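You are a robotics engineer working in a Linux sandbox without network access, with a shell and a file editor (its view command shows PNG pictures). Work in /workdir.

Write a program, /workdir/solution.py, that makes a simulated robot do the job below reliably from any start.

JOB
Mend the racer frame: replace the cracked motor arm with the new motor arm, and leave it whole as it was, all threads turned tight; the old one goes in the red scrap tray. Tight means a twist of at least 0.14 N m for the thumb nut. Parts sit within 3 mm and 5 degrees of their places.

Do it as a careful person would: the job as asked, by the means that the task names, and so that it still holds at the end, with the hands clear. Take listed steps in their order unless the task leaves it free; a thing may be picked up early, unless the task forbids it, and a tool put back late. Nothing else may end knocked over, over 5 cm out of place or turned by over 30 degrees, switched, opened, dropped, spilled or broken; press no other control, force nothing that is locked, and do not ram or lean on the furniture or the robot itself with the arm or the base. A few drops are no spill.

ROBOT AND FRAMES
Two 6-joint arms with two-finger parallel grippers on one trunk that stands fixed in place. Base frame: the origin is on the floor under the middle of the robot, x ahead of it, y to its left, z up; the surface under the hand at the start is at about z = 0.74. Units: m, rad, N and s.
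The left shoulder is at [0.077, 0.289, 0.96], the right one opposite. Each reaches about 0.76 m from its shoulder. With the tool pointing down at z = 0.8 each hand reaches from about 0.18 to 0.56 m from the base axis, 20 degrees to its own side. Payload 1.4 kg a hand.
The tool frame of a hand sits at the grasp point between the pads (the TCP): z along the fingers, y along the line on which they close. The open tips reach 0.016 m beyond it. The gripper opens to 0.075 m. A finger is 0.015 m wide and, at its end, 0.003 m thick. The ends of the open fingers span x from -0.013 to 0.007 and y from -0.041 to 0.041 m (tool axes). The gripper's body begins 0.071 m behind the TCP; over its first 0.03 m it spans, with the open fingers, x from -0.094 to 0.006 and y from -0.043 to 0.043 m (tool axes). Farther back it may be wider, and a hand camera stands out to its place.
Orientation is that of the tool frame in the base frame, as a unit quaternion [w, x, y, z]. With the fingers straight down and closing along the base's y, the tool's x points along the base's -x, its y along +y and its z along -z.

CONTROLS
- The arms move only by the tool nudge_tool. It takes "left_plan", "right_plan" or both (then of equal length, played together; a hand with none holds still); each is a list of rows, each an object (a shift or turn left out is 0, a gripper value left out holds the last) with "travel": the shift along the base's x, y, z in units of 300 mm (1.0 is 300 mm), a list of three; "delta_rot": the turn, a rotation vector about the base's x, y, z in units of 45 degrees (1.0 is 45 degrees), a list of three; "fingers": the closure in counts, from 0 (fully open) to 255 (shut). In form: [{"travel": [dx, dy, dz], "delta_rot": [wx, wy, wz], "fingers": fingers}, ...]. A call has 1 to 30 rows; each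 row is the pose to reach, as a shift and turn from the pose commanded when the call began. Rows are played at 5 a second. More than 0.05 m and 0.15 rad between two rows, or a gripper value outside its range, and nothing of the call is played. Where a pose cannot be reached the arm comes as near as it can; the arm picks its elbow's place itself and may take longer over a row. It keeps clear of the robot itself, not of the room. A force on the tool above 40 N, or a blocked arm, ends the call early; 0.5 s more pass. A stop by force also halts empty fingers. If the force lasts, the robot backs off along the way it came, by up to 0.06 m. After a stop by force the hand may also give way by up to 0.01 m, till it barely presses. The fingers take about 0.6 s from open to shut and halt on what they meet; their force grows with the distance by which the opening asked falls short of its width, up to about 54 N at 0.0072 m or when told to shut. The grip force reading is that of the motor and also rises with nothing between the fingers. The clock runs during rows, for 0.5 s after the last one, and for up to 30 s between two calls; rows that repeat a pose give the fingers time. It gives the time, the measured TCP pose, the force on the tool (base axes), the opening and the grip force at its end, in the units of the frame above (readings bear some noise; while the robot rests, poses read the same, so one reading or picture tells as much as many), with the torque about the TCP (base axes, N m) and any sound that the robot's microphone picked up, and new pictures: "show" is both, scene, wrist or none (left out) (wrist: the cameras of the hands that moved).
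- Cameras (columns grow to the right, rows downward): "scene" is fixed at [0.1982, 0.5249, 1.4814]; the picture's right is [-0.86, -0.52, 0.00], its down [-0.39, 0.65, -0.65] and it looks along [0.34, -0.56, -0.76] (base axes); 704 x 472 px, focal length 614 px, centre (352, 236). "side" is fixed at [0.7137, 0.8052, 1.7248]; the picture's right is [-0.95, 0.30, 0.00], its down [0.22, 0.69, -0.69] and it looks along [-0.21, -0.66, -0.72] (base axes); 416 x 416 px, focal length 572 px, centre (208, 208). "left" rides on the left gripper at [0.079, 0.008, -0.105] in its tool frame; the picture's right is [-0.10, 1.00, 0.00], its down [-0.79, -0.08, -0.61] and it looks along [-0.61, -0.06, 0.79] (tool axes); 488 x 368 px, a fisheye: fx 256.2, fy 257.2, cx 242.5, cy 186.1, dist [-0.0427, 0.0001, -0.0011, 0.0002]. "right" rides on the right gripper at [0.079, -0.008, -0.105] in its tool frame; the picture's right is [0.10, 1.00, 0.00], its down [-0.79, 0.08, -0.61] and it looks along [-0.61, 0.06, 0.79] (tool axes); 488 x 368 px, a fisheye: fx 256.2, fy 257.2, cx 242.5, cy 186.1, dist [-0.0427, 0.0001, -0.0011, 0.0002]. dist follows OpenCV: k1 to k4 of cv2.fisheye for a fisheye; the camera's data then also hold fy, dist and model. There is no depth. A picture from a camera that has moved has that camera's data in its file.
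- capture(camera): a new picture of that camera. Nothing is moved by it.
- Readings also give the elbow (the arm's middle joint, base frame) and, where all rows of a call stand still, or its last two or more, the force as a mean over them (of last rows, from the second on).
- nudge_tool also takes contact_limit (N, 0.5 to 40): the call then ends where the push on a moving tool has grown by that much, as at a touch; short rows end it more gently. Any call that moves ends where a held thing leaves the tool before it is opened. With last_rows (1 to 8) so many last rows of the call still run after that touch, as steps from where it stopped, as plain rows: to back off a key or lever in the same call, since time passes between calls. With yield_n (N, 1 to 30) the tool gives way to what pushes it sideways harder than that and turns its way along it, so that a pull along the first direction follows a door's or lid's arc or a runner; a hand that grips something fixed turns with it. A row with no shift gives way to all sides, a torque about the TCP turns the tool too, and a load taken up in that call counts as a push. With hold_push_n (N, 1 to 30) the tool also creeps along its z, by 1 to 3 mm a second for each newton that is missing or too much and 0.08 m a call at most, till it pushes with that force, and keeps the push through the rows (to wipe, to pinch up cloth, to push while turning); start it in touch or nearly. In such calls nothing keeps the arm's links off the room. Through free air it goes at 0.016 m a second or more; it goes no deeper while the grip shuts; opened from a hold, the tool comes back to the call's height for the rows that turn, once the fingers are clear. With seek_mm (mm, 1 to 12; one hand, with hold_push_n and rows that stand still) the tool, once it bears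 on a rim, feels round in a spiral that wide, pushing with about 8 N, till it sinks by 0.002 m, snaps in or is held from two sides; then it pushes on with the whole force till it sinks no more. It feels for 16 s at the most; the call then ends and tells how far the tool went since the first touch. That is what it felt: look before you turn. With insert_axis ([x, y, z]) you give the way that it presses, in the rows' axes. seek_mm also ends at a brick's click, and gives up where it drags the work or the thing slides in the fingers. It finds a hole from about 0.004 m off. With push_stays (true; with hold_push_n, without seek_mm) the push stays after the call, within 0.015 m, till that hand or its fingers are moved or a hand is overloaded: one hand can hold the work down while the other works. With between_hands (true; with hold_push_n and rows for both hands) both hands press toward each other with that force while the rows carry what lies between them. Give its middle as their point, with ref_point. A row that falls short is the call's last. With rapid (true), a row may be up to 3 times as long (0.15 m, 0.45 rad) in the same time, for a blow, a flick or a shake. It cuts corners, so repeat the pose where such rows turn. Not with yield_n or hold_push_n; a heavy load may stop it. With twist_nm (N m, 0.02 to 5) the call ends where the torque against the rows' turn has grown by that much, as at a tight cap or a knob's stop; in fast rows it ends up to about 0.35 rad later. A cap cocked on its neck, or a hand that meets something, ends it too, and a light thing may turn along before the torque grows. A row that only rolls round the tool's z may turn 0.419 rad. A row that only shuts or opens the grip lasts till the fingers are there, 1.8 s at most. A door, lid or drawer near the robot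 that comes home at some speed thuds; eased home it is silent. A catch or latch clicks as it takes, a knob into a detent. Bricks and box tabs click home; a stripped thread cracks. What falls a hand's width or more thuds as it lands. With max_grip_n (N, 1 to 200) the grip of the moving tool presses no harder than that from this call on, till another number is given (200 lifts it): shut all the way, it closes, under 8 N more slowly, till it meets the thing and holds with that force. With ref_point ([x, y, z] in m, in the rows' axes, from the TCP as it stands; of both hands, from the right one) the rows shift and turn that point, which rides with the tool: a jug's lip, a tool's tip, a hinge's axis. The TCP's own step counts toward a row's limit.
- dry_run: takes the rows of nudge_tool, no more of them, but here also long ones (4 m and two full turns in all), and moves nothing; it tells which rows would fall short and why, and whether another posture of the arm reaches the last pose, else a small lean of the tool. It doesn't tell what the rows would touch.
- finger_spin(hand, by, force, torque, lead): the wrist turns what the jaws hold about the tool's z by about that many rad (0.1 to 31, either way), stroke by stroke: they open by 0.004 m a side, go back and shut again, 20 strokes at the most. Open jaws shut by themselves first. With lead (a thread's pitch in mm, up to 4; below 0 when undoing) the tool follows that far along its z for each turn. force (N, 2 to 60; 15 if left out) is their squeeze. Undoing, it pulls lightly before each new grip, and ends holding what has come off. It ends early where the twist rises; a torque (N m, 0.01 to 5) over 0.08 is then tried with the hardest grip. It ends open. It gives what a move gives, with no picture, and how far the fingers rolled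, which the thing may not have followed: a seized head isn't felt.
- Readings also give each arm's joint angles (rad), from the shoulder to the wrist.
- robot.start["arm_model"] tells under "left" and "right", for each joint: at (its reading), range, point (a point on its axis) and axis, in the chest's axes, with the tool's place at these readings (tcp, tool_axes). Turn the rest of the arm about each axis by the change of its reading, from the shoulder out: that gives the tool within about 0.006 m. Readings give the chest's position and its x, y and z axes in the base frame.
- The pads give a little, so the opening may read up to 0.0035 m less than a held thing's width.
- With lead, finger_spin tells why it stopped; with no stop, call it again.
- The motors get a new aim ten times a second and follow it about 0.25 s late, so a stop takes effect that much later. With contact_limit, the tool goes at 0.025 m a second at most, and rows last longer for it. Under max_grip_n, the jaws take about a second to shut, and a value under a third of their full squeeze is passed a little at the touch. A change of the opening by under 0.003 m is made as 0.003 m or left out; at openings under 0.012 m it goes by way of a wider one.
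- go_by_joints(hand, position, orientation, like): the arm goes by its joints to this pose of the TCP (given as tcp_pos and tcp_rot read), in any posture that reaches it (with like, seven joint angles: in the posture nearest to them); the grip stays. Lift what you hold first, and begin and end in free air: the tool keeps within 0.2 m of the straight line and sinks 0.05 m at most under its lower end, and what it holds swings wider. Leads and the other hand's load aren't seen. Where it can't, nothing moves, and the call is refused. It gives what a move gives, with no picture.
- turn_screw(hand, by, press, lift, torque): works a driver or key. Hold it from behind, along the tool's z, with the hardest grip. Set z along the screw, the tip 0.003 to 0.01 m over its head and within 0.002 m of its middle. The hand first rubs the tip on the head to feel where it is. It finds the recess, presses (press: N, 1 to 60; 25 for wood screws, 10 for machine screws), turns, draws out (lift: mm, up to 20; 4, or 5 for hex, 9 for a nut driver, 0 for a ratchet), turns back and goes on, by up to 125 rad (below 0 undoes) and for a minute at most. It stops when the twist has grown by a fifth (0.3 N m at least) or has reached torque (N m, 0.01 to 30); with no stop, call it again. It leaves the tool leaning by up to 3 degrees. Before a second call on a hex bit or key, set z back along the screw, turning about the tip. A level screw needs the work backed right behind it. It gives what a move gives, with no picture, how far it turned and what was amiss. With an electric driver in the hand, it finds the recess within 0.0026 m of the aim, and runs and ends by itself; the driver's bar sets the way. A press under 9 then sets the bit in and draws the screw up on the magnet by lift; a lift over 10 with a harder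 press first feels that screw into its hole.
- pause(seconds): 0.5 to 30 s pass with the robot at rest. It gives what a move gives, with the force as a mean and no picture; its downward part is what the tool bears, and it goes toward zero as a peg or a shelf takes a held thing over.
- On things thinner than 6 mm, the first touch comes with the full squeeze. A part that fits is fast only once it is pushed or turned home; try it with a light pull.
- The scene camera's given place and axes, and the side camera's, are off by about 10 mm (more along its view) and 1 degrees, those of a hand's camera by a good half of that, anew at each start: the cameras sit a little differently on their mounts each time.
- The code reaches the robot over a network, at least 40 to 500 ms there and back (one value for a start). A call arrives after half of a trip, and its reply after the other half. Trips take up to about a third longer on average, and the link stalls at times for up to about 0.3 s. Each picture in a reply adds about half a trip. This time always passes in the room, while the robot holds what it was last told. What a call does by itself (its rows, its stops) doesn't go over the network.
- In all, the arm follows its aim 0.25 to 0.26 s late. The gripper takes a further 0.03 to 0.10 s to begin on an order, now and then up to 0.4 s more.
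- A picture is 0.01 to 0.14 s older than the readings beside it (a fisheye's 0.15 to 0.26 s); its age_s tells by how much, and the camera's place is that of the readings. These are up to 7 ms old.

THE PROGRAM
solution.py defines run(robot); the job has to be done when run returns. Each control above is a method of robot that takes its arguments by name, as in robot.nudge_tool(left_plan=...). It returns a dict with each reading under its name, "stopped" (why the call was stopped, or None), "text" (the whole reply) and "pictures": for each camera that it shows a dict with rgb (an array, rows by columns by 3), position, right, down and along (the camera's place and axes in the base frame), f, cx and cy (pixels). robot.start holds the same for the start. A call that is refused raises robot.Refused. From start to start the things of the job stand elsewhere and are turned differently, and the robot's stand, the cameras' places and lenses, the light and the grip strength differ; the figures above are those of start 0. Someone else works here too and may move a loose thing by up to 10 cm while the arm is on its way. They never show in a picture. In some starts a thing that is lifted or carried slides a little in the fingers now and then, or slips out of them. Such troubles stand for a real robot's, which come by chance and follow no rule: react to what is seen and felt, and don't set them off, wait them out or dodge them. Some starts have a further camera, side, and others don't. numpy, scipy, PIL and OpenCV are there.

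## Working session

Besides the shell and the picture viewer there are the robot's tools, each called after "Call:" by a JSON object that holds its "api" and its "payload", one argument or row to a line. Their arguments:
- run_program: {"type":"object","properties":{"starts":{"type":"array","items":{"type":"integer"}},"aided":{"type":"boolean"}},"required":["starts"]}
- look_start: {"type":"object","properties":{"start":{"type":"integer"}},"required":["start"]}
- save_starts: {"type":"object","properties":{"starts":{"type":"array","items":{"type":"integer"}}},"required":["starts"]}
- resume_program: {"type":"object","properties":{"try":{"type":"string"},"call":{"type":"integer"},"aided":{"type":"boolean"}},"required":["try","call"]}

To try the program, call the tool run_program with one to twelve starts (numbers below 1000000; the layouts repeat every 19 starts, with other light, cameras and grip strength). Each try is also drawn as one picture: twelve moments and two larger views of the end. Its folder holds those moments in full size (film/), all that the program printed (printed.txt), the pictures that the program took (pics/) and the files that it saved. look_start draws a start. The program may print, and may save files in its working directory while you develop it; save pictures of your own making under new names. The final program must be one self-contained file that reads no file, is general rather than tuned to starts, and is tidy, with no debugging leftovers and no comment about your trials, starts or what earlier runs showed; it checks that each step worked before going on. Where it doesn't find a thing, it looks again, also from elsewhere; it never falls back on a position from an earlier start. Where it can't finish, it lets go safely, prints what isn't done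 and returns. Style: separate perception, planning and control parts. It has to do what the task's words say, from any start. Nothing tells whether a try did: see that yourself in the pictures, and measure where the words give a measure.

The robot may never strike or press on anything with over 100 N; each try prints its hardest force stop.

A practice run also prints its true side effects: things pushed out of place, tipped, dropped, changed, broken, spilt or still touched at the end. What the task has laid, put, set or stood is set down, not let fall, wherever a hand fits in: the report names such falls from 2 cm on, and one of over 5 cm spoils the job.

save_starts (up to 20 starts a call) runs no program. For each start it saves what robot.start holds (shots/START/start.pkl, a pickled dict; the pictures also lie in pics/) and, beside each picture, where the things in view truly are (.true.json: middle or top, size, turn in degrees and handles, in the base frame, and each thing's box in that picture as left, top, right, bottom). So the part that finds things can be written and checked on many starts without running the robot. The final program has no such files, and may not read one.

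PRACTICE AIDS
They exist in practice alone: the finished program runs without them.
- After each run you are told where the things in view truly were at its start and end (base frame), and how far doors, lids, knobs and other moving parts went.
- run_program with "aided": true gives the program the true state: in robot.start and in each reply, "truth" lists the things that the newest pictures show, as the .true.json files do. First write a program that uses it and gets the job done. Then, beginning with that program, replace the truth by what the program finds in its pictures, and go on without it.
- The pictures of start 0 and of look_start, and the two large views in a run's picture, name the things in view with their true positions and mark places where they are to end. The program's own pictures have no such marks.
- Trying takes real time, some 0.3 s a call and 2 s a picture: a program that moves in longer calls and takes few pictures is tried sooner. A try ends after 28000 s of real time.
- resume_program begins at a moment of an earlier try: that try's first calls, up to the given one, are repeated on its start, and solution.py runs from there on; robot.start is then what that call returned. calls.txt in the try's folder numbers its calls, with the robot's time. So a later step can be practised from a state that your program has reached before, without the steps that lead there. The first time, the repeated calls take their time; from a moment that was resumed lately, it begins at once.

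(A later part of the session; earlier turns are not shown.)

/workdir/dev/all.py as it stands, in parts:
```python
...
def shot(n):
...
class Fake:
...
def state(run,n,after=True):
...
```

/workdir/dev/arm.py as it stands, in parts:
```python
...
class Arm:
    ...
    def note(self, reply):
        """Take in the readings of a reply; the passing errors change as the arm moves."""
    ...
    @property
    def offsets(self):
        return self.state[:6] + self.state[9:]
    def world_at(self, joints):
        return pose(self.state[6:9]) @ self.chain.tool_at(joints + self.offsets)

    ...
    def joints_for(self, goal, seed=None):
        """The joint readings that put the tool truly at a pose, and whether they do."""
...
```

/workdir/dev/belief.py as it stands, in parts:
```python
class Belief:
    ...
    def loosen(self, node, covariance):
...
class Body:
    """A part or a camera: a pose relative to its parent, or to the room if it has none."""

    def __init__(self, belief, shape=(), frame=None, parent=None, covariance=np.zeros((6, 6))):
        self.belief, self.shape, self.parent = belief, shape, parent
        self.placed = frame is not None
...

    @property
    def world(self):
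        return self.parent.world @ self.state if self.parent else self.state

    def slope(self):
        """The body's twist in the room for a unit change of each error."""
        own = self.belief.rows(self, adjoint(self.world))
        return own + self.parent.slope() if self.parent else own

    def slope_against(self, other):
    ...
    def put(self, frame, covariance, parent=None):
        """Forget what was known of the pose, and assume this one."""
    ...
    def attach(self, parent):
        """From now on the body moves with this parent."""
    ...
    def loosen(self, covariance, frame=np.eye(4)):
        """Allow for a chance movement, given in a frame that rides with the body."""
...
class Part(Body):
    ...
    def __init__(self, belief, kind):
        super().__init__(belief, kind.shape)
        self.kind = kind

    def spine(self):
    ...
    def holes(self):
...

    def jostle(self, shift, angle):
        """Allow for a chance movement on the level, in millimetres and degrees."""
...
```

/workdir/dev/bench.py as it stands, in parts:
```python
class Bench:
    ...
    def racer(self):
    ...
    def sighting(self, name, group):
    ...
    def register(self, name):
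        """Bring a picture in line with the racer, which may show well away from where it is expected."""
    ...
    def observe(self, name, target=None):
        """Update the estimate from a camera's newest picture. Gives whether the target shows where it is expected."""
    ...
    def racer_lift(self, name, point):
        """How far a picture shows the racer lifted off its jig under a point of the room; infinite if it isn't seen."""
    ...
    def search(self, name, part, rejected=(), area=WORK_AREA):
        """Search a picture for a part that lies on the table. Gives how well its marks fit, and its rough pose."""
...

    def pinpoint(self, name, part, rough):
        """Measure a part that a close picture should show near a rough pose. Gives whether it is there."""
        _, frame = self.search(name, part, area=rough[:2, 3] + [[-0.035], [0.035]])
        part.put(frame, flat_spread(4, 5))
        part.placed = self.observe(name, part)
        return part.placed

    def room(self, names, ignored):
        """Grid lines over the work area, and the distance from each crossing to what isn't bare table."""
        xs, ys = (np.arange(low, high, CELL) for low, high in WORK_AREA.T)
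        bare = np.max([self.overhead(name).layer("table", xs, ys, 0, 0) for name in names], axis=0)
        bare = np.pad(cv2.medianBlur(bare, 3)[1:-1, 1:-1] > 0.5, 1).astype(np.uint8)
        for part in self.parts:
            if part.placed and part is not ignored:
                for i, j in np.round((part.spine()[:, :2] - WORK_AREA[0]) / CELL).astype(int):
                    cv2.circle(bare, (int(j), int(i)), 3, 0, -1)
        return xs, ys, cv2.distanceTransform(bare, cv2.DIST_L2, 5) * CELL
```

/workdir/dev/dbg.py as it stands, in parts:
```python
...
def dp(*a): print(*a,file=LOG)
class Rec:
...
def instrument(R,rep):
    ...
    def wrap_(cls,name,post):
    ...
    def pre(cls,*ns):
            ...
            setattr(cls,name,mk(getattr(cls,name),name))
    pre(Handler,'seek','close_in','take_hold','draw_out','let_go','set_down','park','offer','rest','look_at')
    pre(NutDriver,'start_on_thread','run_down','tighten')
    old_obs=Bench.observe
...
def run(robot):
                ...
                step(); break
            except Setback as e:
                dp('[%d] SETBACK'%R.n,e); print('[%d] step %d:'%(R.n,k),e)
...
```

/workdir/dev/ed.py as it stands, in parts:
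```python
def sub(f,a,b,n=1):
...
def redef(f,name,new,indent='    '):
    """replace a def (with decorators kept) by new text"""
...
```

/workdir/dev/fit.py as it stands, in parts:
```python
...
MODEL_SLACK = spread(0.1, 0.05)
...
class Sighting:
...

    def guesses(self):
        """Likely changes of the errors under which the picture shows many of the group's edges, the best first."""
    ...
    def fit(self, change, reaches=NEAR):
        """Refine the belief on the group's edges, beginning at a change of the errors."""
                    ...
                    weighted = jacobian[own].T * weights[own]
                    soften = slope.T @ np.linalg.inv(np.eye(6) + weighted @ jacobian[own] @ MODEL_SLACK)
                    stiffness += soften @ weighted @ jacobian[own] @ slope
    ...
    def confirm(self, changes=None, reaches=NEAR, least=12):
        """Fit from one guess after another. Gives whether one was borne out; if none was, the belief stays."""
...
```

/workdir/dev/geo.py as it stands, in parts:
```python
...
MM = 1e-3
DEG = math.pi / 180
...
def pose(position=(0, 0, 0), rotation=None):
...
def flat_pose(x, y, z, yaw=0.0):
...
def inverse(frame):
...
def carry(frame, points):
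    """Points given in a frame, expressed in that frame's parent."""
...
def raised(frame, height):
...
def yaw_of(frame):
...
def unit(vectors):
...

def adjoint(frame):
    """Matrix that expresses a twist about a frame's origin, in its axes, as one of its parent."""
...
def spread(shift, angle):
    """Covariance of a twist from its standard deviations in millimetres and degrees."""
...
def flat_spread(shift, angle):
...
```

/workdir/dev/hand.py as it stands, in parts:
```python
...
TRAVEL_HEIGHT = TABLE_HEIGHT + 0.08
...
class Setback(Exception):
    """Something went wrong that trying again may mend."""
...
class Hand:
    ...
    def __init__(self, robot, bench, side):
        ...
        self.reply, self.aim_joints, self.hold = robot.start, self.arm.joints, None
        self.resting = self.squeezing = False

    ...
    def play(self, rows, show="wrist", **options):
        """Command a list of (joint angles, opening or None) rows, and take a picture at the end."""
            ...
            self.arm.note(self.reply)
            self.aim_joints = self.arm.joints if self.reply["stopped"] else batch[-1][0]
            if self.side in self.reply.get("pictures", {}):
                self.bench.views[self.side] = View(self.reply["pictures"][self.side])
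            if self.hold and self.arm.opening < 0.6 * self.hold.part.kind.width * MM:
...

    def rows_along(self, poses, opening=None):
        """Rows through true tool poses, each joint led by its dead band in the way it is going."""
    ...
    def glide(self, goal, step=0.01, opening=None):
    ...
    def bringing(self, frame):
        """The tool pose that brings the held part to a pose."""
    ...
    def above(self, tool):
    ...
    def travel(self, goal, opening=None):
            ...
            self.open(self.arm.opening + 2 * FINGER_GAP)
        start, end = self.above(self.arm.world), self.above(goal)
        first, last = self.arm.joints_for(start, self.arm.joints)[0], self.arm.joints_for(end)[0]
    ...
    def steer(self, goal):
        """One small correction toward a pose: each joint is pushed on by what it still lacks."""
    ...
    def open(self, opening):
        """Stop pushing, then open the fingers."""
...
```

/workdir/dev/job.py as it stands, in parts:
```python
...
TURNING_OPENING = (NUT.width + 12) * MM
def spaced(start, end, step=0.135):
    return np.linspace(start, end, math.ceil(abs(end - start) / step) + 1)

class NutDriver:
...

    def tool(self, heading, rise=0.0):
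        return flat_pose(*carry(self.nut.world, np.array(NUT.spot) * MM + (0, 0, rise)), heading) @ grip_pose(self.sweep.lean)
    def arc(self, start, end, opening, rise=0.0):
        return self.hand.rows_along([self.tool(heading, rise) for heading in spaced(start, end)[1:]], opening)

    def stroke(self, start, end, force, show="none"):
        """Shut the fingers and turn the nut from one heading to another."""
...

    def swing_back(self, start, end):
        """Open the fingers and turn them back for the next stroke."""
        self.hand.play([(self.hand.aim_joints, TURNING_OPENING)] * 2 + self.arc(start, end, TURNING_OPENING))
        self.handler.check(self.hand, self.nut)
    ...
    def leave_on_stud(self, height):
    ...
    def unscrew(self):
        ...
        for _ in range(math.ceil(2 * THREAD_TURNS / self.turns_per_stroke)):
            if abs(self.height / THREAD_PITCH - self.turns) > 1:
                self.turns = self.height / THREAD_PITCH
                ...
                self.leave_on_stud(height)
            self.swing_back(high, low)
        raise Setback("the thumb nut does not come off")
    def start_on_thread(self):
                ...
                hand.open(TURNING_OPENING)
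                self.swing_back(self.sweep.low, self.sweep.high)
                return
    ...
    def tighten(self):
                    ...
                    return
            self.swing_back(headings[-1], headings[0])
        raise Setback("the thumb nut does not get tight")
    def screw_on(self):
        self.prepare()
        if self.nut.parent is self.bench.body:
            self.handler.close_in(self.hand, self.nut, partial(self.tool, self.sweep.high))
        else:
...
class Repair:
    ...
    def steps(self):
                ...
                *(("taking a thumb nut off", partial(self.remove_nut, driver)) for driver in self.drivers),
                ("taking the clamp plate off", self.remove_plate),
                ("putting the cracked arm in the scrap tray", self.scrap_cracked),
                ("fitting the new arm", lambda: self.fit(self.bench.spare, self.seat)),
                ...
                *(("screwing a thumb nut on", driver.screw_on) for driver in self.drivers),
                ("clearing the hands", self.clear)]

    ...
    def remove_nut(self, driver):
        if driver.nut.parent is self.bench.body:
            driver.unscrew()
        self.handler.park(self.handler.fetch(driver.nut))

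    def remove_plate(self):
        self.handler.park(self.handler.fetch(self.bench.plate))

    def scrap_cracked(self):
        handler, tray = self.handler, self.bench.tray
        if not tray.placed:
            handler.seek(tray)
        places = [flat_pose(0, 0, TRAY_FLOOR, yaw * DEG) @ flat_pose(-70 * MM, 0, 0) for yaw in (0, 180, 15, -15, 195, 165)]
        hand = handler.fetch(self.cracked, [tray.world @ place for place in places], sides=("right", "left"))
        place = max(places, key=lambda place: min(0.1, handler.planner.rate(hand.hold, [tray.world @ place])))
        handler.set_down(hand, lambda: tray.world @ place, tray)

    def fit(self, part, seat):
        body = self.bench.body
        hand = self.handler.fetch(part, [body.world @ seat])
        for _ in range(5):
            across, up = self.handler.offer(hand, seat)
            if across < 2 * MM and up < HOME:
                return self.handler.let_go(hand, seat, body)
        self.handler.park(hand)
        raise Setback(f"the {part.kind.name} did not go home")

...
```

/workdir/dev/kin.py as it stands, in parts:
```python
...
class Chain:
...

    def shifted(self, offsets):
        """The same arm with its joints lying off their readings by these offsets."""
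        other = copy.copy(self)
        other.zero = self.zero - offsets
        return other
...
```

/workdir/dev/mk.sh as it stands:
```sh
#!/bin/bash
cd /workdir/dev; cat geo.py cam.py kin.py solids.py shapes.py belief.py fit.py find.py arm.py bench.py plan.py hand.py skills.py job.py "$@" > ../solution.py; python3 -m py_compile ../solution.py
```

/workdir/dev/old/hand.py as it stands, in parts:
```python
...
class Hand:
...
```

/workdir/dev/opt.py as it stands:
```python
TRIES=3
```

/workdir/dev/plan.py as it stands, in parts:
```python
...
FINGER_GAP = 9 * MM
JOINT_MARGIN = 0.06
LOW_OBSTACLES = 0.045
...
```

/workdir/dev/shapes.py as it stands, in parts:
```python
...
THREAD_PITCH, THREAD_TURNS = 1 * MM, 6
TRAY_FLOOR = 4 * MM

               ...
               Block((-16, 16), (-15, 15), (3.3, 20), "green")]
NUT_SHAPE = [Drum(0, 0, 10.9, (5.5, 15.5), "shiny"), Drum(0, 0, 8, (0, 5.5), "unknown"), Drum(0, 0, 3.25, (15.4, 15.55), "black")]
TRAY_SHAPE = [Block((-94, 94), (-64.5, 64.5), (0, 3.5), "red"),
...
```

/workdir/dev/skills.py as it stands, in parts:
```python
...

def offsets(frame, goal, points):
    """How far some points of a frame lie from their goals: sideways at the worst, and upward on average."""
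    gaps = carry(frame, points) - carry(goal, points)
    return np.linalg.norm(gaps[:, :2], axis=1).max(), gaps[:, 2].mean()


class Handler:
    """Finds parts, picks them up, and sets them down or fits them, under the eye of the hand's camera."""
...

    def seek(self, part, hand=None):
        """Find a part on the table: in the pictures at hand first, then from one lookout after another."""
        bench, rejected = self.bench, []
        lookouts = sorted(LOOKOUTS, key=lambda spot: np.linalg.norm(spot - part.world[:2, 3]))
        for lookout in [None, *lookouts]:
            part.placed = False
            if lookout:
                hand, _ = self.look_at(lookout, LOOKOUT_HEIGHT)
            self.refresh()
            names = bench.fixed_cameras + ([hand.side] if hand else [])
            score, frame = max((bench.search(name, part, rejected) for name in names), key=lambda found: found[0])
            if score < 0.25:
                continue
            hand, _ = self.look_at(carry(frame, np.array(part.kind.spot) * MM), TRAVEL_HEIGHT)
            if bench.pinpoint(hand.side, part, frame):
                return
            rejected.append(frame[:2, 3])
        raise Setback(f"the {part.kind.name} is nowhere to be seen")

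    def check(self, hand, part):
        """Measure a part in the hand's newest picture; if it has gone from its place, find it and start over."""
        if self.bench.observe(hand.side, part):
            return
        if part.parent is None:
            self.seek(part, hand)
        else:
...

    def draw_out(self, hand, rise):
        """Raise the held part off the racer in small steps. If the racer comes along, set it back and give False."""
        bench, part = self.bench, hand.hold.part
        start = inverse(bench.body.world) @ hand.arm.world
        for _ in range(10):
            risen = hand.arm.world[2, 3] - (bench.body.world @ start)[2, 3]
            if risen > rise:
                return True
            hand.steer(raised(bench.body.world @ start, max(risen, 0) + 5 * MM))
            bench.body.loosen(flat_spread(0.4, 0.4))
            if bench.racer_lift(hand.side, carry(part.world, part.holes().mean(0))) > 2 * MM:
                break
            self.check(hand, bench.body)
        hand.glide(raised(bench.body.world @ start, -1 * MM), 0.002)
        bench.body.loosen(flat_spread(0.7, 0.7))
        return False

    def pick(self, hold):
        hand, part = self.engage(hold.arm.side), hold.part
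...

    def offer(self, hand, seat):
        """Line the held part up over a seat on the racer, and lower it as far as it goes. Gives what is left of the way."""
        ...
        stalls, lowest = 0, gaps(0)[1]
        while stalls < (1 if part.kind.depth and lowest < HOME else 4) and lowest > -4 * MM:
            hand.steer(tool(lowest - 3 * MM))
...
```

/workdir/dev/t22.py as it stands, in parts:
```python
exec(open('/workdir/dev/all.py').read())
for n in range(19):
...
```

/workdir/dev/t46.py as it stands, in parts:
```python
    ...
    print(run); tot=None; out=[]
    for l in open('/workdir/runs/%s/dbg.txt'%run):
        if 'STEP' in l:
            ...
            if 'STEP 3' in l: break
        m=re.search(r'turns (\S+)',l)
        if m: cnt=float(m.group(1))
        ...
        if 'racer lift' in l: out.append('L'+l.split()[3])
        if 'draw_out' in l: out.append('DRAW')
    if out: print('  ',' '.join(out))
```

```bash
cd /workdir/dev; mkdir -p old5; cp *.py old5/; cat > e1.py <<'E'
from ed import *
sub('fit.py','''                    soften = slope.T @ np.linalg.inv(np.eye(6) + weighted @ jacobian[own] @ MODEL_SLACK)''','''                    soften = slope.T @ np.linalg.inv(np.eye(6) + weighted @ jacobian[own] @ self.slack(self.group[k]))''')
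sub('fit.py','''    def guesses(self):''','''    def slack(self, body):
        """How far a fit of the body's outline may be off; a small body's size tells little about its distance."""
        sight = np.r_[unit(carry(inverse(body.world), self.camera.world[:3, 3])), np.zeros(3)]
        return MODEL_SLACK + np.outer(sight, sight) * body.range_slack ** 2

    def guesses(self):''')
sub('belief.py','''    """A part or a camera: a pose relative to its parent, or to the room if it has none."""
''','''    """A part or a camera: a pose relative to its parent, or to the room if it has none."""

    range_slack = 0.0
''')
sub('belief.py','''        self.kind = kind
''','''        self.kind, self.range_slack = kind, 8 * MM if kind is NUT else 0.0
''')
E
python3 e1.py; cat > t48.py <<'E'
exec(open('/workdir/dev/all.py').read())
import re
cases=[]
for run in ('015_start3','015_start7','015_start20','015_start23'):
    step=None; cnt=0; skip=False
    for l in open('/workdir/runs/%s/dbg.txt'%run):
        if 'STEP' in l:
            k=int(l.split()[3]); skip=k==step or k>2; step=k; cnt=0
        if 'draw_out' in l or 'take_hold' in l: skip=True
        m=re.search(r'turns (\S+)',l)
        if m: cnt=float(m.group(1))
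        m=re.search(r'^\[(\d+)\] ok  tip \[\s*\S+\s+\S+\s+(\S+).* h (\S+)',l)
        if m and not skip and float(m.group(2))<50 and cnt<4.6: cases.append((run,int(m.group(1)),step,cnt))
print(len(cases))
V={'now':NUT_SHAPE,
 'top16':[Drum(0,0,10.9,(6,16),"shiny"),Drum(0,0,8,(0,6),"unknown"),Drum(0,0,3.25,(15.9,16.05),"black")],
 'cham':[Drum(0,0,11,(6,15),"shiny"),Drum(0,0,10.3,(15,16),"shiny"),Drum(0,0,8,(0,6),"unknown"),Drum(0,0,3.25,(15.9,16.05),"black")],
 'rim15.5':[Drum(0,0,10.9,(6,15.5),"shiny"),Drum(0,0,8,(0,6),"unknown"),Drum(0,0,3.25,(15.9,16.05),"black")]}
res={}
for run,n,step,cnt in cases[::2]:
    for v,shape in V.items():
      for rs in (0,8):
        rep,B,name,t,_,_=state(run,n); t.shape=shape; t.range_slack=rs*MM
        t.put(raised(NUT_SEATS[step-1],max(cnt-0.2,0)*MM),spread((0.2,0.2,2),0),B.body)
        S=B.sighting(name,B.racer); S.fit(np.zeros(len(B.belief.doubt)),(2.5,1.5,1.5))
        res.setdefault((v,rs),{}).setdefault((run[9:],step,round(rep.drivers[step-1].sweep.lean/DEG)),[]).append(t.state[2,3]/MM-33-max(cnt-0.2,0))
print(list(res['now',0]))
for k,d in res.items(): print(k,' '.join('%5.2f±%.2f'%(np.mean(x),np.std(x)) for x in d.values()))
E
time python3 t48.py
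```

```text
132
[('3', 1, 10), ('3', 2, 10), ('7', 1, 10), ('7', 2, 35), ('20', 1, 10), ('20', 2, 10), ('23', 1, 10), ('23', 2, 35)]
('now', 0)  0.59±0.18  1.08±0.11  1.10±0.12  0.65±0.11  0.56±0.16  0.75±0.14  0.66±0.38  0.71±0.15
('now', 8)  0.94±0.24  1.39±0.15  1.43±0.12  0.80±0.15  0.82±0.12  0.98±0.20  1.08±0.13  1.04±0.19
('top16', 0)  0.09±0.17  0.60±0.11  0.62±0.12  0.16±0.11  0.06±0.17  0.26±0.14  0.24±0.35  0.22±0.15
('top16', 8)  0.45±0.23  0.90±0.15  0.95±0.12  0.33±0.18  0.32±0.12  0.49±0.20  0.60±0.13  0.56±0.19
('cham', 0)  0.43±0.13  1.01±0.12  0.81±0.13  0.25±0.10  0.26±0.14  0.61±0.16  0.47±0.24  0.35±0.14
('cham', 8)  0.61±0.25  1.06±0.14  1.04±0.15  0.36±0.11  0.38±0.11  0.58±0.20  0.70±0.13  0.52±0.16
('rim15.5', 0)  0.33±0.15  0.89±0.12  0.75±0.12  0.32±0.11  0.16±0.13  0.51±0.15  0.36±0.24  0.38±0.15
('rim15.5', 8)  0.50±0.23  0.97±0.13  0.98±0.14  0.36±0.18  0.33±0.11  0.53±0.20  0.61±0.13  0.54±0.20
real	2m0.063s
user	3m51.479s
sys	0m0.534s
```

```bash
cd /workdir/runs; f(){ sed -n "$2p" $1/dbg.txt | sed -E 's/n[01] [0-9]+\/[0-9]+ n[01] [0-9]+\/[0-9]+ //; s/ \(.*\) held/ held/; s/ok  tip \[[^]]*\] w[0-9.]+//' | cut -c1-170; echo; }; f 015_start3 443,454; f 015_start3 703,710; f 015_start3 758,765; f 015_start23 305,313; grep -n "offer ->\|run_down\|tighten\|SETB" 015_start20/dbg.txt | head -24 | tr '\n' ' '
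```

```text
[328]  F[-1.  -0.2  3. ] racer 645/756 held [-52.8  -0.6  38.9 -15.6   0.1] | thumb true [427 147  48] y-53 t0 err [ 9.   3.7 -1.1]
[329]  F[-1.1  0.   3.1] racer 641/755 held [-52.7  -0.6  38.9 -15.6   0.1] | thumb true [428 147  48] y-53 t0 err [ 8.1  3.7 -1.1]
[330]  F[-0.9  0.1  3.5] racer 643/753 held [-52.6  -0.7  38.8 -15.6   0.1] | thumb true [428 147  48] y-54 t0 err [ 8.2  3.7 -1.2]
[331]  F[-0.2  0.   7.1] racer 605/753 held [-52.6  -0.7  38.6 -15.8   0.1] | thumb true [428 147  48] y-54 t0 err [ 8.2  3.7 -1.4]
[332]  F[-0.7  0.7  6.5] racer 607/753 held [-52.4  -0.7  38.6 -15.8   0.1] | thumb true [428 146  48] y-54 t0 err [ 8.4  4.6 -1.4]
    offer -> [ 0.8 -0.4]
[333]  F[-2.1  0.1  0.1] racer 470/668 held [-52.4  -0.6  37.7 170.3   0.9] | thumb true [428 151  47] y132 t0 err [ 8.6  0.1 -1.3]
[335]  F[-1.3  0.   0.5] racer 712/872 (n0 58/87 plate 125/158 new 41/73) h 5.79 | thumb true [428 151  46] y132 t0 err [8.6 1.4 0.8]
[336]  F[ 0.6 -0.1  0.3] racer 740/873 (n0 74/86 plate 123/157 new 43/73) h 5.84 | thumb true [428 151  46] y132 t0 err [8.5 1.7 0.8]
[337]  F[-1.2 -0.1 -0.1] racer 718/854 (n0 72/87 plate 126/159 new 55/82) h 5.85 | thumb true [428 151  46] y132 t0 err [8.5 1.9 0.9]
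[338]  F[-2.1  0.5 -0.6] racer 699/821 (n0 72/87 plate 125/162 new 50/72) h 5.85 | thumb true [428 151  46] y132 t0 err [8.5 2.  0.8]
[338] -- run_down

[547]  F[-0.1  0.8  2.6] racer 642/768 held [ 52.3  -0.1  38.8 -14.9   0.1] | thumb true [532 147  48] y-50 t1 err [ 9.9  5.4 -1.2]
[548]  F[ 0.4 -0.5  5.2] racer 641/767 held [ 52.3  -0.   38.8 -14.9   0.1] | thumb true [532 147  48] y-50 t1 err [10.   5.4 -1.2]
[549]  F[ 2.3 -0.6  5.2] racer 636/770 held [ 52.4  -0.1  38.7 -14.9   0.1] | thumb true [532 147  48] y-50 t1 err [10.   5.4 -1.3]
[550]  F[ 2.8 -0.6  4.1] racer 640/770 held [ 52.4  -0.2  38.8 -14.9   0.1] | thumb true [532 147  48] y-50 t1 err [10.   5.2 -1.2]
    offer -> [ 0.4 -0.2]
[551]  F[0.9 0.2 0.4] racer 521/719 held [ 51.7  -2.   38.2 170.1   0.4] | thumb true [532 149  46] y135 t0 err [9.2 1.7 0.2]
[552]  F[-1.4  1.1 -0.2] racer 650/782 held [ 52.5   2.   38.3 -15.1   0.3] | thumb true [532 149  47] y-50 t1 err [ 9.8  6.1 -0.7]
[552] -- offer

[592]  F[-1.9 -0.4  2.5] racer 633/753 held [ 51.9  -0.4  39.  -14.7   0.1] | thumb true [532 147  48] y-49 t0 err [ 9.1  5.5 -1. ]
[593]  F[-1.2  0.8  2.9] racer 635/753 held [ 52.   -0.4  39.  -14.7   0.2] | thumb true [532 147  48] y-50 t0 err [ 9.2  5.4 -1. ]
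[594]  F[-1.  -0.2  4.2] racer 637/753 held [ 52.   -0.4  39.  -14.7   0.2] | thumb true [532 147  48] y-50 t0 err [ 9.2  5.4 -1. ]
[595]  F[ 0.  -0.3  5.1] racer 636/755 held [ 52.1  -0.3  38.9 -14.6   0.2] | thumb true [532 147  48] y-50 t0 err [ 9.3  5.4 -1.1]
    offer -> [ 0.4 -0.1]
[596]  F[-0.5  0.3  2.3] racer 505/722 held [ 51.8  -1.9  38.3 170.8   0.6] | thumb true [532 149  46] y136 t0 err [9.  2.  0.3]
[597]  F[-2.   1.6  0.9] racer 639/757 held [ 52.7   1.9  38.3 -14.6   0.2] | thumb true [533 149  47] y-50 t1 err [ 8.9  6.  -0.7]
[597] -- offer

[203]  F[-0.4  0.4  1.4] racer 527/648 held [-52.   -0.3  38.9   5.9   0.1] | thumb true [478 147  48] y-37 t0 err [ 3.  -1.8 -1.1]
[204]  F[-0.7  0.   2.5] racer 535/647 held [-52.   -0.3  38.7   5.9   0.1] | thumb true [478 147  48] y-37 t0 err [ 3.  -1.8 -1.3]
[205]  F[-0.3  0.   4. ] racer 541/648 held [-51.9  -0.3  38.7   5.9   0.1] | thumb true [478 147  48] y-37 t0 err [ 3.  -1.9 -1.3]
[206]  F[-1.8  1.1  4.9] racer 531/646 held [-51.8  -0.3  38.7   5.9   0. ] | thumb true [478 147  48] y-37 t0 err [ 3.1 -1.9 -1.3]
[207]  F[-1.9  0.5  6.2] racer 539/646 held [-51.8  -0.4  38.7   5.9   0.1] | thumb true [478 147  48] y-37 t0 err [ 3.2 -1.9 -1.3]
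    offer -> [ 0.4 -0.3]
[208]  F[-0.5 -0.7 -0.7] racer 354/639 held [ -52.2   -0.8   38.2 -168.2    0.6] | thumb true [478 151  47] y148 t1 err [ 3.1 -5.8 -0.8]
[209]  F[-2.6  1.4  0.1] racer 568/659 held [-50.8  -1.1  40.8   6.    0.7] | thumb true [479 146  50] y-37 t1 err [ 3.4 -1.1 -1.2]
[209] -- offer

233:    offer -> [0.3 0.7] 264:    offer -> [ 0.7 11.6] 275:    offer -> [0.5 0.8] 310:    offer -> [ 1.1 -0.3] 325:    offer -> [ 1.4 -0.5] 335:    offer -> [ 1.2 -0.3] 347:    offer -> [ 1.3 -0.4] 356:    offer -> [ 1.1 -0.5] 368:    offer -> [ 0.8 -0. ] 373:[264] -- run_down 408:[288] -- tighten 473:    offer -> [ 1.4 -0.5] 486:    offer -> [ 1.8 -1.1] 508:    offer -> [ 1.6 -0.3] 518:    offer -> [ 0.5 -0.4] 542:    offer -> [ 0.8 -0.7] 555:    offer -> [ 1.8 -0.7] 556:[418] SETBACK the thumb nut does not take to its thread 573:    offer -> [ 3.1 -0.5] 589:    offer -> [ 2.5 -0.5] 609:    offer -> [ 0.2 -0.6] 636:    offer -> [ 2.2 -1.4] 648:    offer -> [ 1.  -0.5] 661:    offer -> [ 2.2 -1.2] 
```

```bash
cd /workdir/dev; cat > t49.py <<'E'
exec(open('/workdir/dev/all.py').read())
st,b,a,tr=shot(0); rep=Repair(Fake(st)); B=rep.bench; P=rep.handler.planner; A=B.arms['left']
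import collections
print(collections.Counter((round(shot(n)[1]['centre'][0],2),round(shot(n)[1]['centre'][1],2)) for n in range(19)))
headings = np.arange(-90, 91, 5) * DEG
for x,y in ((0.532,0.05),(0.532,0.1),(0.582,0.05),(0.582,0.1),(0.582,0.15),(0.582,0.2)):
  for lean in (10,20,30,35,40):
    J=[A.joints_for(flat_pose(x,y,0.74+0.046,h)@grip_pose(lean*DEG)) for h in headings]
    s=''
    for lim in (0.61,0.66,0.70,0.75):
        ok=[h/DEG for h,(j,r) in zip(headings,J) if r and j[2]>lim and A.chain.margin(j)>0.05]
        s+='  %.2f: %s'%(lim,'%4.0f..%4.0f'%(ok[0],ok[-1]) if ok else '    --    ')
    print(x,y,lean,s)
E
python3 t49.py; cat t45.py | head -30
```

```text
Counter({(0.53, 0.05): 3, (0.48, 0.15): 3, (0.53, 0.15): 3, (0.48, 0.05): 3, (0.53, 0.1): 3, (0.48, 0.1): 2, (0.48, 0.2): 2})
0.532 0.05 10   0.61:     --      0.66:     --      0.70:     --      0.75:     --    
0.532 0.05 20   0.61:  -90..  40  0.66:  -90..  35  0.70:  -90..  35  0.75:  -85..  30
0.532 0.05 30   0.61:  -90..  45  0.66:  -90..  45  0.70:  -90..  45  0.75:  -90..  40
0.532 0.05 35   0.61:  -90..  50  0.66:  -90..  45  0.70:  -90..  45  0.75:  -90..  45
0.532 0.05 40   0.61:  -90..  50  0.66:  -90..  50  0.70:  -90..  45  0.75:  -90..  45
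0.532 0.1 10   0.61:  -90..  90  0.66:  -90..  90  0.70:  -90..  90  0.75:     --    
0.532 0.1 20   0.61:  -90..  70  0.66:  -90..  70  0.70:  -90..  65  0.75:  -90..  60
0.532 0.1 30   0.61:  -90..  65  0.66:  -90..  65  0.70:  -90..  60  0.75:  -90..  60
0.532 0.1 35   0.61:  -90..  65  0.66:  -90..  60  0.70:  -90..  60  0.75:  -90..  60
0.532 0.1 40   0.61:  -90..  60  0.66:  -90..  60  0.70:  -90..  60  0.75:  -90..  60
0.582 0.05 10   0.61:     --      0.66:     --      0.70:     --      0.75:     --    
0.582 0.05 20   0.61:     --      0.66:     --      0.70:     --      0.75:     --    
0.582 0.05 30   0.61:  -70..  20  0.66:  -70..  20  0.70:  -65..  15  0.75:  -65..  15
0.582 0.05 35   0.61:  -80..  30  0.66:  -80..  25  0.70:  -75..  25  0.75:  -75..  25
0.582 0.05 40   0.61:  -85..  35  0.66:  -85..  30  0.70:  -80..  30  0.75:  -80..  30
0.582 0.1 10   0.61:     --      0.66:     --      0.70:     --      0.75:     --    
0.582 0.1 20   0.61:  -50..   5  0.66:  -40..   0  0.70:  -30.. -10  0.75:     --    
0.582 0.1 30   0.61:  -80..  40  0.66:  -80..  35  0.70:  -75..  35  0.75:  -75..  35
0.582 0.1 35   0.61:  -85..  45  0.66:  -85..  40  0.70:  -85..  40  0.75:  -80..  40
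0.582 0.1 40   0.61:  -90..  45  0.66:  -85..  45  0.70:  -85..  45  0.75:  -85..  40
0.582 0.15 10   0.61:     --      0.66:     --      0.70:     --      0.75:     --    
0.582 0.15 20   0.61:  -70..  40  0.66:  -70..  35  0.70:  -65..  30  0.75:  -60..  25
0.582 0.15 30   0.61:  -85..  55  0.66:  -85..  50  0.70:  -85..  50  0.75:  -80..  50
0.582 0.15 35   0.61:  -90..  55  0.66:  -85..  55  0.70:  -85..  55  0.75:  -85..  50
0.582 0.15 40   0.61:  -90..  55  0.66:  -90..  55  0.70:  -85..  55  0.75:  -85..  55
0.582 0.2 10   0.61:     --      0.66:     --      0.70:     --      0.75:     --    
0.582 0.2 20   0.61:  -80..  60  0.66:  -80..  55  0.70:  -75..  55  0.75:  -70..  50
0.582 0.2 30   0.61:  -90..  65  0.66:  -85..  65  0.70:  -85..  65  0.75:  -85..  60
0.582 0.2 35   0.61:  -90..  65  0.66:  -85..  65  0.70:  -85..  65  0.75:  -85..  65
0.582 0.2 40   0.61:  -90..  65  0.66:  -85..  65  0.70:  -85..  65  0.75:  -85..  65
exec(open('/workdir/dev/t35.py').read().split("if __name__")[0])
rows=[]
for run in sys.argv[1:]:
    d=glob.glob(f'/workdir/runs/{run}*')[0]; R={n:(side,a,q,r) for n,side,a,q,r in raw(run)}
    for f in sorted(glob.glob(d+'/snaps/*.pkl')):
        n=int(f[-8:-4]); b,a,name,t,_,P,_=pickle.load(open(f,'rb'))
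        if n-1 not in R or R[n-1][0]!=name or name!='left': continue
        rep,B,name,*_=state(run,n,False); p0=(inverse(B.jig.world)@B.arms[name].world)[:3,3]
        unsnap(rep,a); p1=(inverse(B.jig.world)@B.arms[name].world)[:3,3]
        if np.linalg.norm(p1[:2])>0.09 or p1[2]>0.07: continue
        q=R[n][2]; rows.append((q[2],R[n][1][2],np.abs(q-R[n-1][2]).max(),np.linalg.norm(p1-p0)/MM,np.abs(R[n][1]-q)[2]*1000,P['age_s']))
A=np.array(rows)
for big in (0,1):
  print('big' if big else 'small')
  for lo,hi in ((0,0.58),(0.58,0.6),(0.6,0.62),(0.62,0.65),(0.65,0.7),(0.7,0.8),(0.8,1),(1,2)):
    m=(A[:,1]>lo)&(A[:,1]<=hi)&((A[:,2]>0.5)==big)
    if m.any(): print('  aim elbow %.2f-%.2f n %3d innov med %.1f 90%% %.1f max %.1f | lead med %.0f max %.0f'%(lo,hi,m.sum(),np.median(A[m,3]),np.percentile(A[m,3],90),A[m,3].max(),np.median(A[m,4]),A[m,4].max()))
```

```bash
cd /workdir/dev; cat > e2.py <<'E'
from ed import *
sub('kin.py','2, 0.55','2, 0.66')
sub('plan.py','JOINT_MARGIN = 0.06','JOINT_MARGIN = 0.08')
sub('shapes.py','''NUT_SHAPE = [Drum(0, 0, 10.9, (5.5, 15.5), "shiny"), Drum(0, 0, 8, (0, 5.5), "unknown"), Drum(0, 0, 3.25, (15.4, 15.55), "black")]''',
 '''NUT_SHAPE = [Drum(0, 0, 10.9, (6.3, 16.3), "shiny"), Drum(0, 0, 8, (0, 6.3), "unknown"), Drum(0, 0, 3.25, (16.2, 16.35), "black")]''')
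sub('shapes.py','TRAY_FLOOR = 4 * MM','TRAY_FLOOR, TRAY_INSIDE = 4 * MM, np.array([88, 58]) * MM\nJIG_FLOOR, JIG_OUTSIDE = 4 * MM, np.array([101, 101]) * MM')

# bench
sub('bench.py','''    def pinpoint(self, name, part, rough):
        """Measure a part that a close picture should show near a rough pose. Gives whether it is there."""
        _, frame = self.search(name, part, area=rough[:2, 3] + [[-0.035], [0.035]])
        part.put(frame, flat_spread(4, 5))
        part.placed = self.observe(name, part)
        return part.placed
''','''    def pinpoint(self, name, part, rough):
        """Measure a part that a close picture should show near a rough pose. Gives whether it is there."""
        _, frame = self.search(name, part, area=rough[:2, 3] + [[-0.035], [0.035]])
        part.put(frame, flat_spread(4, 5))
        if part is not self.tray:
            part.state = raised(frame, TRAY_FLOOR * self.in_tray(part) + JIG_FLOOR * part.within(self.jig, JIG_OUTSIDE))
        part.placed = self.observe(name, part)
        return part.placed

    def see_askew(self, name, part):
        """Measure a part that may sit askew on the racer. Gives whether it was found."""
        part.loosen(spread(4, 4), pose(part.holes().mean(0)))
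        return self.sighting(name, [part]).confirm()

    def in_tray(self, part):
        return part.placed and self.tray.placed and part.within(self.tray, TRAY_INSIDE)

    def seated(self, part, seat, leeway):
        """Whether a part sits on the racer, in line with a seat and no more than the leeway above it."""
        across, up = offsets(part.state, seat, part.holes())
        return part.parent is self.body and across < 2.5 * MM and up < leeway
''')
sub('belief.py','''    def jostle(self''','''    def within(self, other, half_sizes):
        """Whether the part lies inside a rectangle about another body's middle."""
        return bool((np.abs(carry(inverse(other.world), self.spine())[:, :2]) < half_sizes).all())

    def jostle(self''')
sub('skills.py','''def offsets(frame, goal, points):
    """How far some points of a frame lie from their goals: sideways at the worst, and upward on average."""
    gaps = carry(frame, points) - carry(goal, points)
    return np.linalg.norm(gaps[:, :2], axis=1).max(), gaps[:, 2].mean()


''','')
sub('geo.py','''def adjoint(frame):''','''def offsets(frame, goal, points):
    """How far some points of a frame lie from their goals: sideways at the worst, and upward on average."""
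    gaps = carry(frame, points) - carry(goal, points)
    return np.linalg.norm(gaps[:, :2], axis=1).max(), gaps[:, 2].mean()


def adjoint(frame):''')
sub('kin.py','''    def shifted(self, offsets):
        """The same arm with its joints lying off their readings by these offsets."""
        other = copy.copy(self)
        other.zero = self.zero - offsets''','''    def shifted(self, errors):
        """The same arm with its joints lying off their readings by these errors."""
        other = copy.copy(self)
        other.zero = self.zero - errors''')
sub('arm.py','def offsets(self)','def joint_errors(self)')
sub('arm.py','self.offsets','self.joint_errors',0)

# hand
sub('hand.py','self.resting = self.squeezing = False','self.resting = self.squeezing = self.adrift = False')
sub('hand.py','''            self.aim_joints = self.arm.joints if self.reply["stopped"] else batch[-1][0]
''','''            self.aim_joints = self.arm.joints if self.reply["stopped"] else batch[-1][0]
            self.adrift |= bool(self.reply["stopped"])
''')
sub('hand.py','''    def rows_along(self''','''    def wait(self):
        """Stand still for a moment, and take a new picture."""
        self.play([(self.aim_joints, None)] * 3)

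    def regain(self):
        """A stop leaves the commanded pose unknown: rise clear, and command the pose that the readings give."""
        self.glide(self.above(self.arm.world))
        self.aim_joints, self.adrift = self.arm.joints, False
        self.reply = self.robot.go_by_joints(hand=self.side, position=self.reply[self.side + "_tcp_pos"],
                                             orientation=self.reply[self.side + "_tcp_rot"],
                                             like=self.reply[self.side + "_joint angles"])
        self.arm.note(self.reply)

    def rows_along(self''')
sub('hand.py','''        start, end = self.above(self.arm.world), self.above(goal)''','''        if self.adrift:
            self.regain()
        start, end = self.above(self.arm.world), self.above(goal)''')

# skills
redef('skills.py','seek','''
    def seek(self, part, hand=None):
        """Find a part: on the racer if it was there, then in the pictures at hand, then from one lookout after another."""
        bench, rejected = self.bench, []
        if part.parent is bench.body:
            hand, seen = self.look_at(carry(part.world, np.array(part.kind.spot) * MM), TRAVEL_HEIGHT, part)
            if seen or bench.see_askew(hand.side, part):
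                return
            part.attach(None)
        lookouts = sorted(LOOKOUTS, key=lambda spot: np.linalg.norm(spot - part.world[:2, 3]))
        for lookout in [None, *lookouts]:
            part.placed = False
            if lookout:
                hand, _ = self.look_at(lookout, LOOKOUT_HEIGHT)
            self.refresh()
            names = bench.fixed_cameras + ([hand.side] if hand else [])
            score, frame = max((bench.search(name, part, rejected) for name in names), key=lambda found: found[0])
            if score < 0.25:
                continue
            hand, _ = self.look_at(carry(frame, np.array(part.kind.spot) * MM), TRAVEL_HEIGHT)
            if bench.pinpoint(hand.side, part, frame):
                return
            rejected.append(frame[:2, 3])
        raise Setback(f"the {part.kind.name} is nowhere to be seen")
''')
redef('skills.py','check','''
    def check(self, hand, target):
        """Measure a thing in the hand's newest picture or a second one; if it has left its place, find it and start over."""
        if self.bench.observe(hand.side, target):
            return
        hand.wait()
        if self.bench.observe(hand.side, target):
            return
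        if target is self.bench.body:
            self.bench.register(hand.side)
            raise Setback("the racer was not where it was expected")
        self.seek(target, hand)
        raise Setback(f"the {target.kind.name} was not where it was expected")
''')
redef('skills.py','draw_out','''
    def draw_out(self, hand, rise):
        """Raise the held part off the racer in small steps. If the racer comes along, set it back and give False."""
        bench, part = self.bench, hand.hold.part
        start = inverse(bench.body.world) @ hand.arm.world
        for _ in range(14):
            risen = hand.arm.world[2, 3] - (bench.body.world @ start)[2, 3]
            if risen > rise:
                return True
            hand.steer(raised(bench.body.world @ start, max(risen, 0) + 4 * MM))
            bench.body.loosen(flat_spread(0.4, 0.4))
            if bench.racer_lift(hand.side, carry(part.world, part.holes().mean(0))) > 2 * MM:
                break
            bench.observe(hand.side)
        hand.glide(raised(bench.body.world @ start, -1 * MM), 0.002)
        bench.body.loosen(flat_spread(0.7, 0.7))
        return False
''')
sub('skills.py','(1 if part.kind.depth and lowest < HOME else 4) and lowest > -4 * MM','(1 if lowest < HOME else 4) and lowest > -0.5 * MM')
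sub('skills.py','''    def offer(self, hand, seat):''','''    def put_aside(self, part):
        if not part.placed:
            self.seek(part)
        if part.parent:
            self.park(self.fetch(part))

    def offer(self, hand, seat):''')

# job
redef('job.py','start_on_thread','''
    def catch_thread(self, reach):
        """Rub the held nut over its stud and turn it. It has taken the thread if it stays in line against a sideways push."""
        hand, body = self.hand, self.bench.body
        seats = [self.seat @ flat_pose(0, 0, THREAD_TURNS * THREAD_PITCH, heading - hand.hold.heading - yaw_of(body.world))
                 for heading in spaced(self.sweep.high - 5 * DEG, self.sweep.low)]
        self.handler.offer(hand, seats[0])

        def tool(seat, along, aside, up):
            return hand.bringing(body.world @ seat @ flat_pose(0, 0, up, hand.hold.heading)
                                 @ flat_pose(along, aside, 0, -hand.hold.heading))

        rub = [tool(seats[0], share * reach, 0, -3 * MM) for share in (0, 0.5, 1, 1, 0.5, 0, -0.5, -1, -1, -0.5)]
        push = [tool(seats[-1], 0, 4 * MM, 0)] * 2
        hand.play(hand.rows_along(rub + [tool(seat, 0, 0, -3 * MM) for seat in seats] + push))
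        body.loosen(flat_spread(0.5, 0.5))
        self.handler.check(hand, body)
        _, aside, up = (inverse(body.world @ seats[-1] @ flat_pose(0, 0, 0, hand.hold.heading)) @ self.nut.world)[:3, 3]
        return abs(aside) < 1.2 * MM and up < 2 * MM

    def start_on_thread(self):
        """Fetch the nut, and leave it on the top of its thread with the fingers ready for a stroke."""
        hand = self.handler.fetch(self.nut, leans=[self.sweep.lean], sides=[self.hand.side])
        for reach in np.array([3, 4, 5, 6]) * MM:
            across, up = offsets(self.nut.world, self.bench.body.world @ self.seat, self.nut.holes())
            on_stud = across < 5 * MM and up < THREAD_TURNS * THREAD_PITCH + 3 * MM
            if (on_stud and not self.handler.draw_out(hand, 4 * MM)) or self.catch_thread(reach):
                self.turns = THREAD_TURNS - self.turns_per_stroke
                self.leave_on_stud(self.turns * THREAD_PITCH)
                hand.open(TURNING_OPENING)
                return self.swing_back(self.sweep.high)
        raise Setback("the thumb nut does not take to its thread")
''')
sub('job.py','''    def swing_back(self, start, end):
        """Open the fingers and turn them back for the next stroke."""
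        self.hand.play([(self.hand.aim_joints, TURNING_OPENING)] * 2 + self.arc(start, end, TURNING_OPENING))''','''    def swing_back(self, end):
        """Open the fingers and turn them back for the next stroke."""
        self.hand.play([(self.hand.aim_joints, TURNING_OPENING)] * 2 + self.arc(self.heading, end, TURNING_OPENING))''')
sub('job.py','self.swing_back(high, low)','self.swing_back(low)')
sub('job.py','self.swing_back(self.sweep.low, self.sweep.high)','self.swing_back(self.sweep.high)')
sub('job.py','self.swing_back(headings[-1], headings[0])','self.swing_back(self.sweep.high)')
sub('job.py','''    def tool(self, heading, rise=0.0):''','''    @property
    def heading(self):
        return yaw_of(self.hand.arm.world @ inverse(grip_pose(self.sweep.lean)))

    @property
    def on_stud(self):
        return self.bench.seated(self.nut, self.seat, THREAD_TURNS * THREAD_PITCH + 3 * MM)

    def tool(self, heading, rise=0.0):''')
sub('job.py','''            on_stud = across < 5 * MM and up < THREAD_TURNS * THREAD_PITCH + 3 * MM
            if (on_stud and not''','''            touching = across < 5 * MM and up < THREAD_TURNS * THREAD_PITCH + 3 * MM
            if (touching and not''')
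sub('job.py','spaced(start, end)[1:]], opening)','spaced(start, end)[1:]], opening)')
sub('job.py','math.ceil(abs(end - start) / step) + 1)','max(1, math.ceil(abs(end - start) / step)) + 1)')
sub('job.py','''            if abs(self.height / THREAD_PITCH - self.turns) > 1:''','''            if abs(self.height / THREAD_PITCH - self.turns) > 1.3:''')
sub('job.py','''        if self.nut.parent is self.bench.body:
            self.handler.close_in''','''        if self.on_stud:
            self.handler.close_in''')
sub('job.py','''        if driver.nut.parent is self.bench.body:
            driver.unscrew()
        self.handler.park(self.handler.fetch(driver.nut))

    def remove_plate(self):
        self.handler.park(self.handler.fetch(self.bench.plate))
''','''        if driver.on_stud:
            driver.unscrew()
        self.handler.put_aside(driver.nut)
''')
sub('job.py','self.remove_plate)','partial(self.handler.put_aside, self.bench.plate))')
redef('job.py','scrap_cracked','''
    def scrap_cracked(self):
        handler, tray = self.handler, self.bench.tray
        for part in (tray, self.cracked):
            if not part.placed:
                handler.seek(part)
        if not self.cracked.parent and self.bench.in_tray(self.cracked):
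            return
        places = [flat_pose(0, 0, TRAY_FLOOR, yaw * DEG) @ flat_pose(-70 * MM, 0, 0) for yaw in (0, 180, 15, -15, 195, 165)]
        hand = handler.fetch(self.cracked, [tray.world @ place for place in places], sides=("right", "left"))
        rates = [min(0.1, handler.planner.rate(hand.hold, [tray.world @ place])) for place in places]
        if max(rates) < 0:
            handler.park(hand)
            raise Setback("the scrap tray is out of this hand's reach")
        handler.set_down(hand, lambda: tray.world @ places[np.argmax(rates)], tray)
        if not self.bench.in_tray(self.cracked):
            raise Setback("the cracked motor arm does not lie in the scrap tray")
''')
sub('job.py','''        body = self.bench.body
        hand = self.handler.fetch(part, [body.world @ seat])''','''        body = self.bench.body
        if self.bench.seated(part, seat, 1.5 * MM):
            return
        hand = self.handler.fetch(part, [body.world @ seat])''')
sub('job.py','''                ("clearing the hands", self.clear)]''','''                ("checking the first thumb nut again", self.drivers[0].screw_on),
                ("clearing the hands", self.clear)]''')
sub('dbg.py',"pre(NutDriver,'start_on_thread','run_down','tighten')","pre(NutDriver,'start_on_thread','run_down','tighten'); pre(Hand,'wait','regain')\n    wrap_(NutDriver,'catch_thread',lambda s,r,*a: dp('    catch ->',r))\n    wrap_(Bench,'see_askew',lambda s,r,*a: dp('    askew ->',r))")
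sub('dbg.py',"except Setback as e:","except (Setback,robot.Refused) as e:")
E
python3 e2.py && ./mk.sh dv.py dbg.py opt.py && time python3 t22.py
```

```text
0 jig [537.  38.  -0.] new -70.0/-74.0 tray [ 8. -4.] sw [ 10 -90  80] sw [ 35 -70  20] n[384   0] n[384 156] plate ('l', 0, 30) [324 -72   0] crk ('r', 180, 20) new None 3.0 2.7
1 jig [479. 153.  -0.] new -25.0/-18.0 tray [-2. -2.] sw [ 10 -90  90] sw [ 10 -90  90] n[480 312] n[324  96] plate ('l', 0, 10) [360 312   0] crk ('r', 180, 30) new ('l', 0, -10) 2.9 2.3
2 jig [537. 140.   1.] new -135.0/-127.0 tray [ 5. 10.] sw [ 10 -90  90] sw [ 30 -80  45] n[540 300] n[468 300] plate ('l', 0, 20) [348 288   0] crk ('r', 180, 30) new ('l', 180, 10) 2.9 2.4
3 jig [485. 159.  -0.] new -105.0/-107.0 tray [1. 4.] sw [ 10 -90  90] sw [ 10 -90  90] n[432 324] n[312  84] plate ('l', 0, 10) [312 312   0] crk ('r', 180, 30) new ('l', 180, 10) 3.2 2.4
4 jig [537. 146.   0.] new 155.0/166.0 tray [ 8. -8.] sw [ 10 -90  90] sw [ 30 -75  45] n[540 300] n[384  84] plate ('l', 0, 20) [420 300   0] crk ('r', 180, 30) new ('l', 180, 10) 2.9 2.3
5 jig [533. 143.  -0.] new -5.0/-8.0 tray [ -1. -14.] sw [ 10 -90  90] sw [ 35 -85  50] n[528 300] n[456 300] plate ('l', 0, 20) [528 360   0] crk ('r', 180, 30) new ('l', 0, -10) 3.0 2.6
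6 jig [470.  98.  -0.] new 105.0/104.0 tray [-11.  -6.] sw [ 10 -90  85] sw [ 10 -90  90] n[468 264] n[528 252] plate ('l', 0, 10) [348 264   0] crk ('r', 180, 20) new ('l', 180, 10) 3.1 2.5
7 jig [539.  50.  -0.] new 50.0/44.0 tray [ 5. -4.] sw [ 10 -90  80] sw [ 35 -70  20] n[444 204] n[384 156] plate ('l', 0, 30) [324 -60   0] crk ('r', 180, 20) new None 3.0 2.8
8 jig [539.  46.  -0.] new -150.0/-145.0 tray [ 8. -4.] sw [ 10 -90  85] sw [ 35 -70  20] n[528 204] n[384 -12] plate ('l', 0, 30) [420 192  30] crk ('r', 180, 20) new ('l', 180, 30) 3.5 2.6
9 jig [493. 204.   0.] new -15.0/-22.0 tray [13. -1.] sw [ 10 -90  90] sw [ 10 -90  90] n[528 348] n[348 204] plate ('l', 0, 10) [276 108   0] crk ('r', 180, 30) new ('l', 0, -10) 3.3 2.6
10 jig [487.  46.  -0.] new 75.0/63.0 tray [ 4. -7.] sw [ 10 -90  75] sw [ 25 -90  35] n[492 204] n[420 204] plate ('l', 0, 20) [492 264   0] crk ('r', 180, 10) new ('l', 0, 10) 3.3 2.5
11 jig [533. 101.  -0.] new -135.0/-131.0 tray [ 2. -6.] sw [ 10 -90  90] sw [ 30 -75  35] n[528 264] n[456 264] plate ('l', 0, 20) [528 324   0] crk ('r', 180, 30) new ('l', 180, 10) 3.0 2.4
12 jig [489.  90.  -0.] new 180.0/179.0 tray [10. -6.] sw [ 10 -90  85] sw [ 15 -90  45] n[492 252] n[336  48] plate ('l', 0, 10) [372 252   0] crk ('r', 180, 20) new ('l', 180, 10) 3.1 2.4
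13 jig [537.  92.  -0.] new -70.0/-68.0 tray [5. 9.] sw [ 10 -90  85] sw [ 35 -75  35] n[528 252] n[384  48] plate ('l', 0, 20) [408 252   0] crk ('r', 180, 30) new ('l', 180, 20) 2.9 2.3
14 jig [480. 200.  -0.] new 110.0/116.0 tray [-2. -7.] sw [ 10 -90  90] sw [ 10 -90  90] n[528 360] n[324 132] plate ('l', 0, 10) [336 360   0] crk ('r', 180, 30) new ('l', 180, 10) 3.0 2.4
15 jig [485. 140.   0.] new -50.0/-53.0 tray [ 7. -2.] sw [ 10 -90  90] sw [ 10 -90  90] n[456 300] n[324  72] plate ('l', 0, 10) [336 300   0] crk ('r', 180, 30) new ('l', 0, 0) 3.0 2.3
16 jig [483.  40.  -0.] new -115.0/-112.0 tray [  1. -16.] sw [ 10 -90  80] sw [ 25 -90  35] n[456 192] n[336  36] plate ('l', 0, 10) [336 192   0] crk ('r', 180, 10) new ('l', 180, 10) 2.9 2.6
17 jig [536. 107.   0.] new 150.0/148.0 tray [8. 0.] sw [ 10 -90  90] sw [ 30 -75  35] n[372  12] n[384 216] plate ('l', 0, 20) [528 324 -30] crk ('r', 180, 30) new ('l', 180, 10) 3.4 2.4
18 jig [480.  27.  -0.] new -130.0/-124.0 tray [ -2. -22.] sw [ 10 -90  80] sw [ 30 -90  35] n[456 180] n[324 -36] plate ('l', 0, 20) [528 216 -30] crk ('r', 180, 10) new ('l', 180, 20) 3.4 2.8
real	1m46.857s
user	2m26.066s
sys	0m1.597s
```

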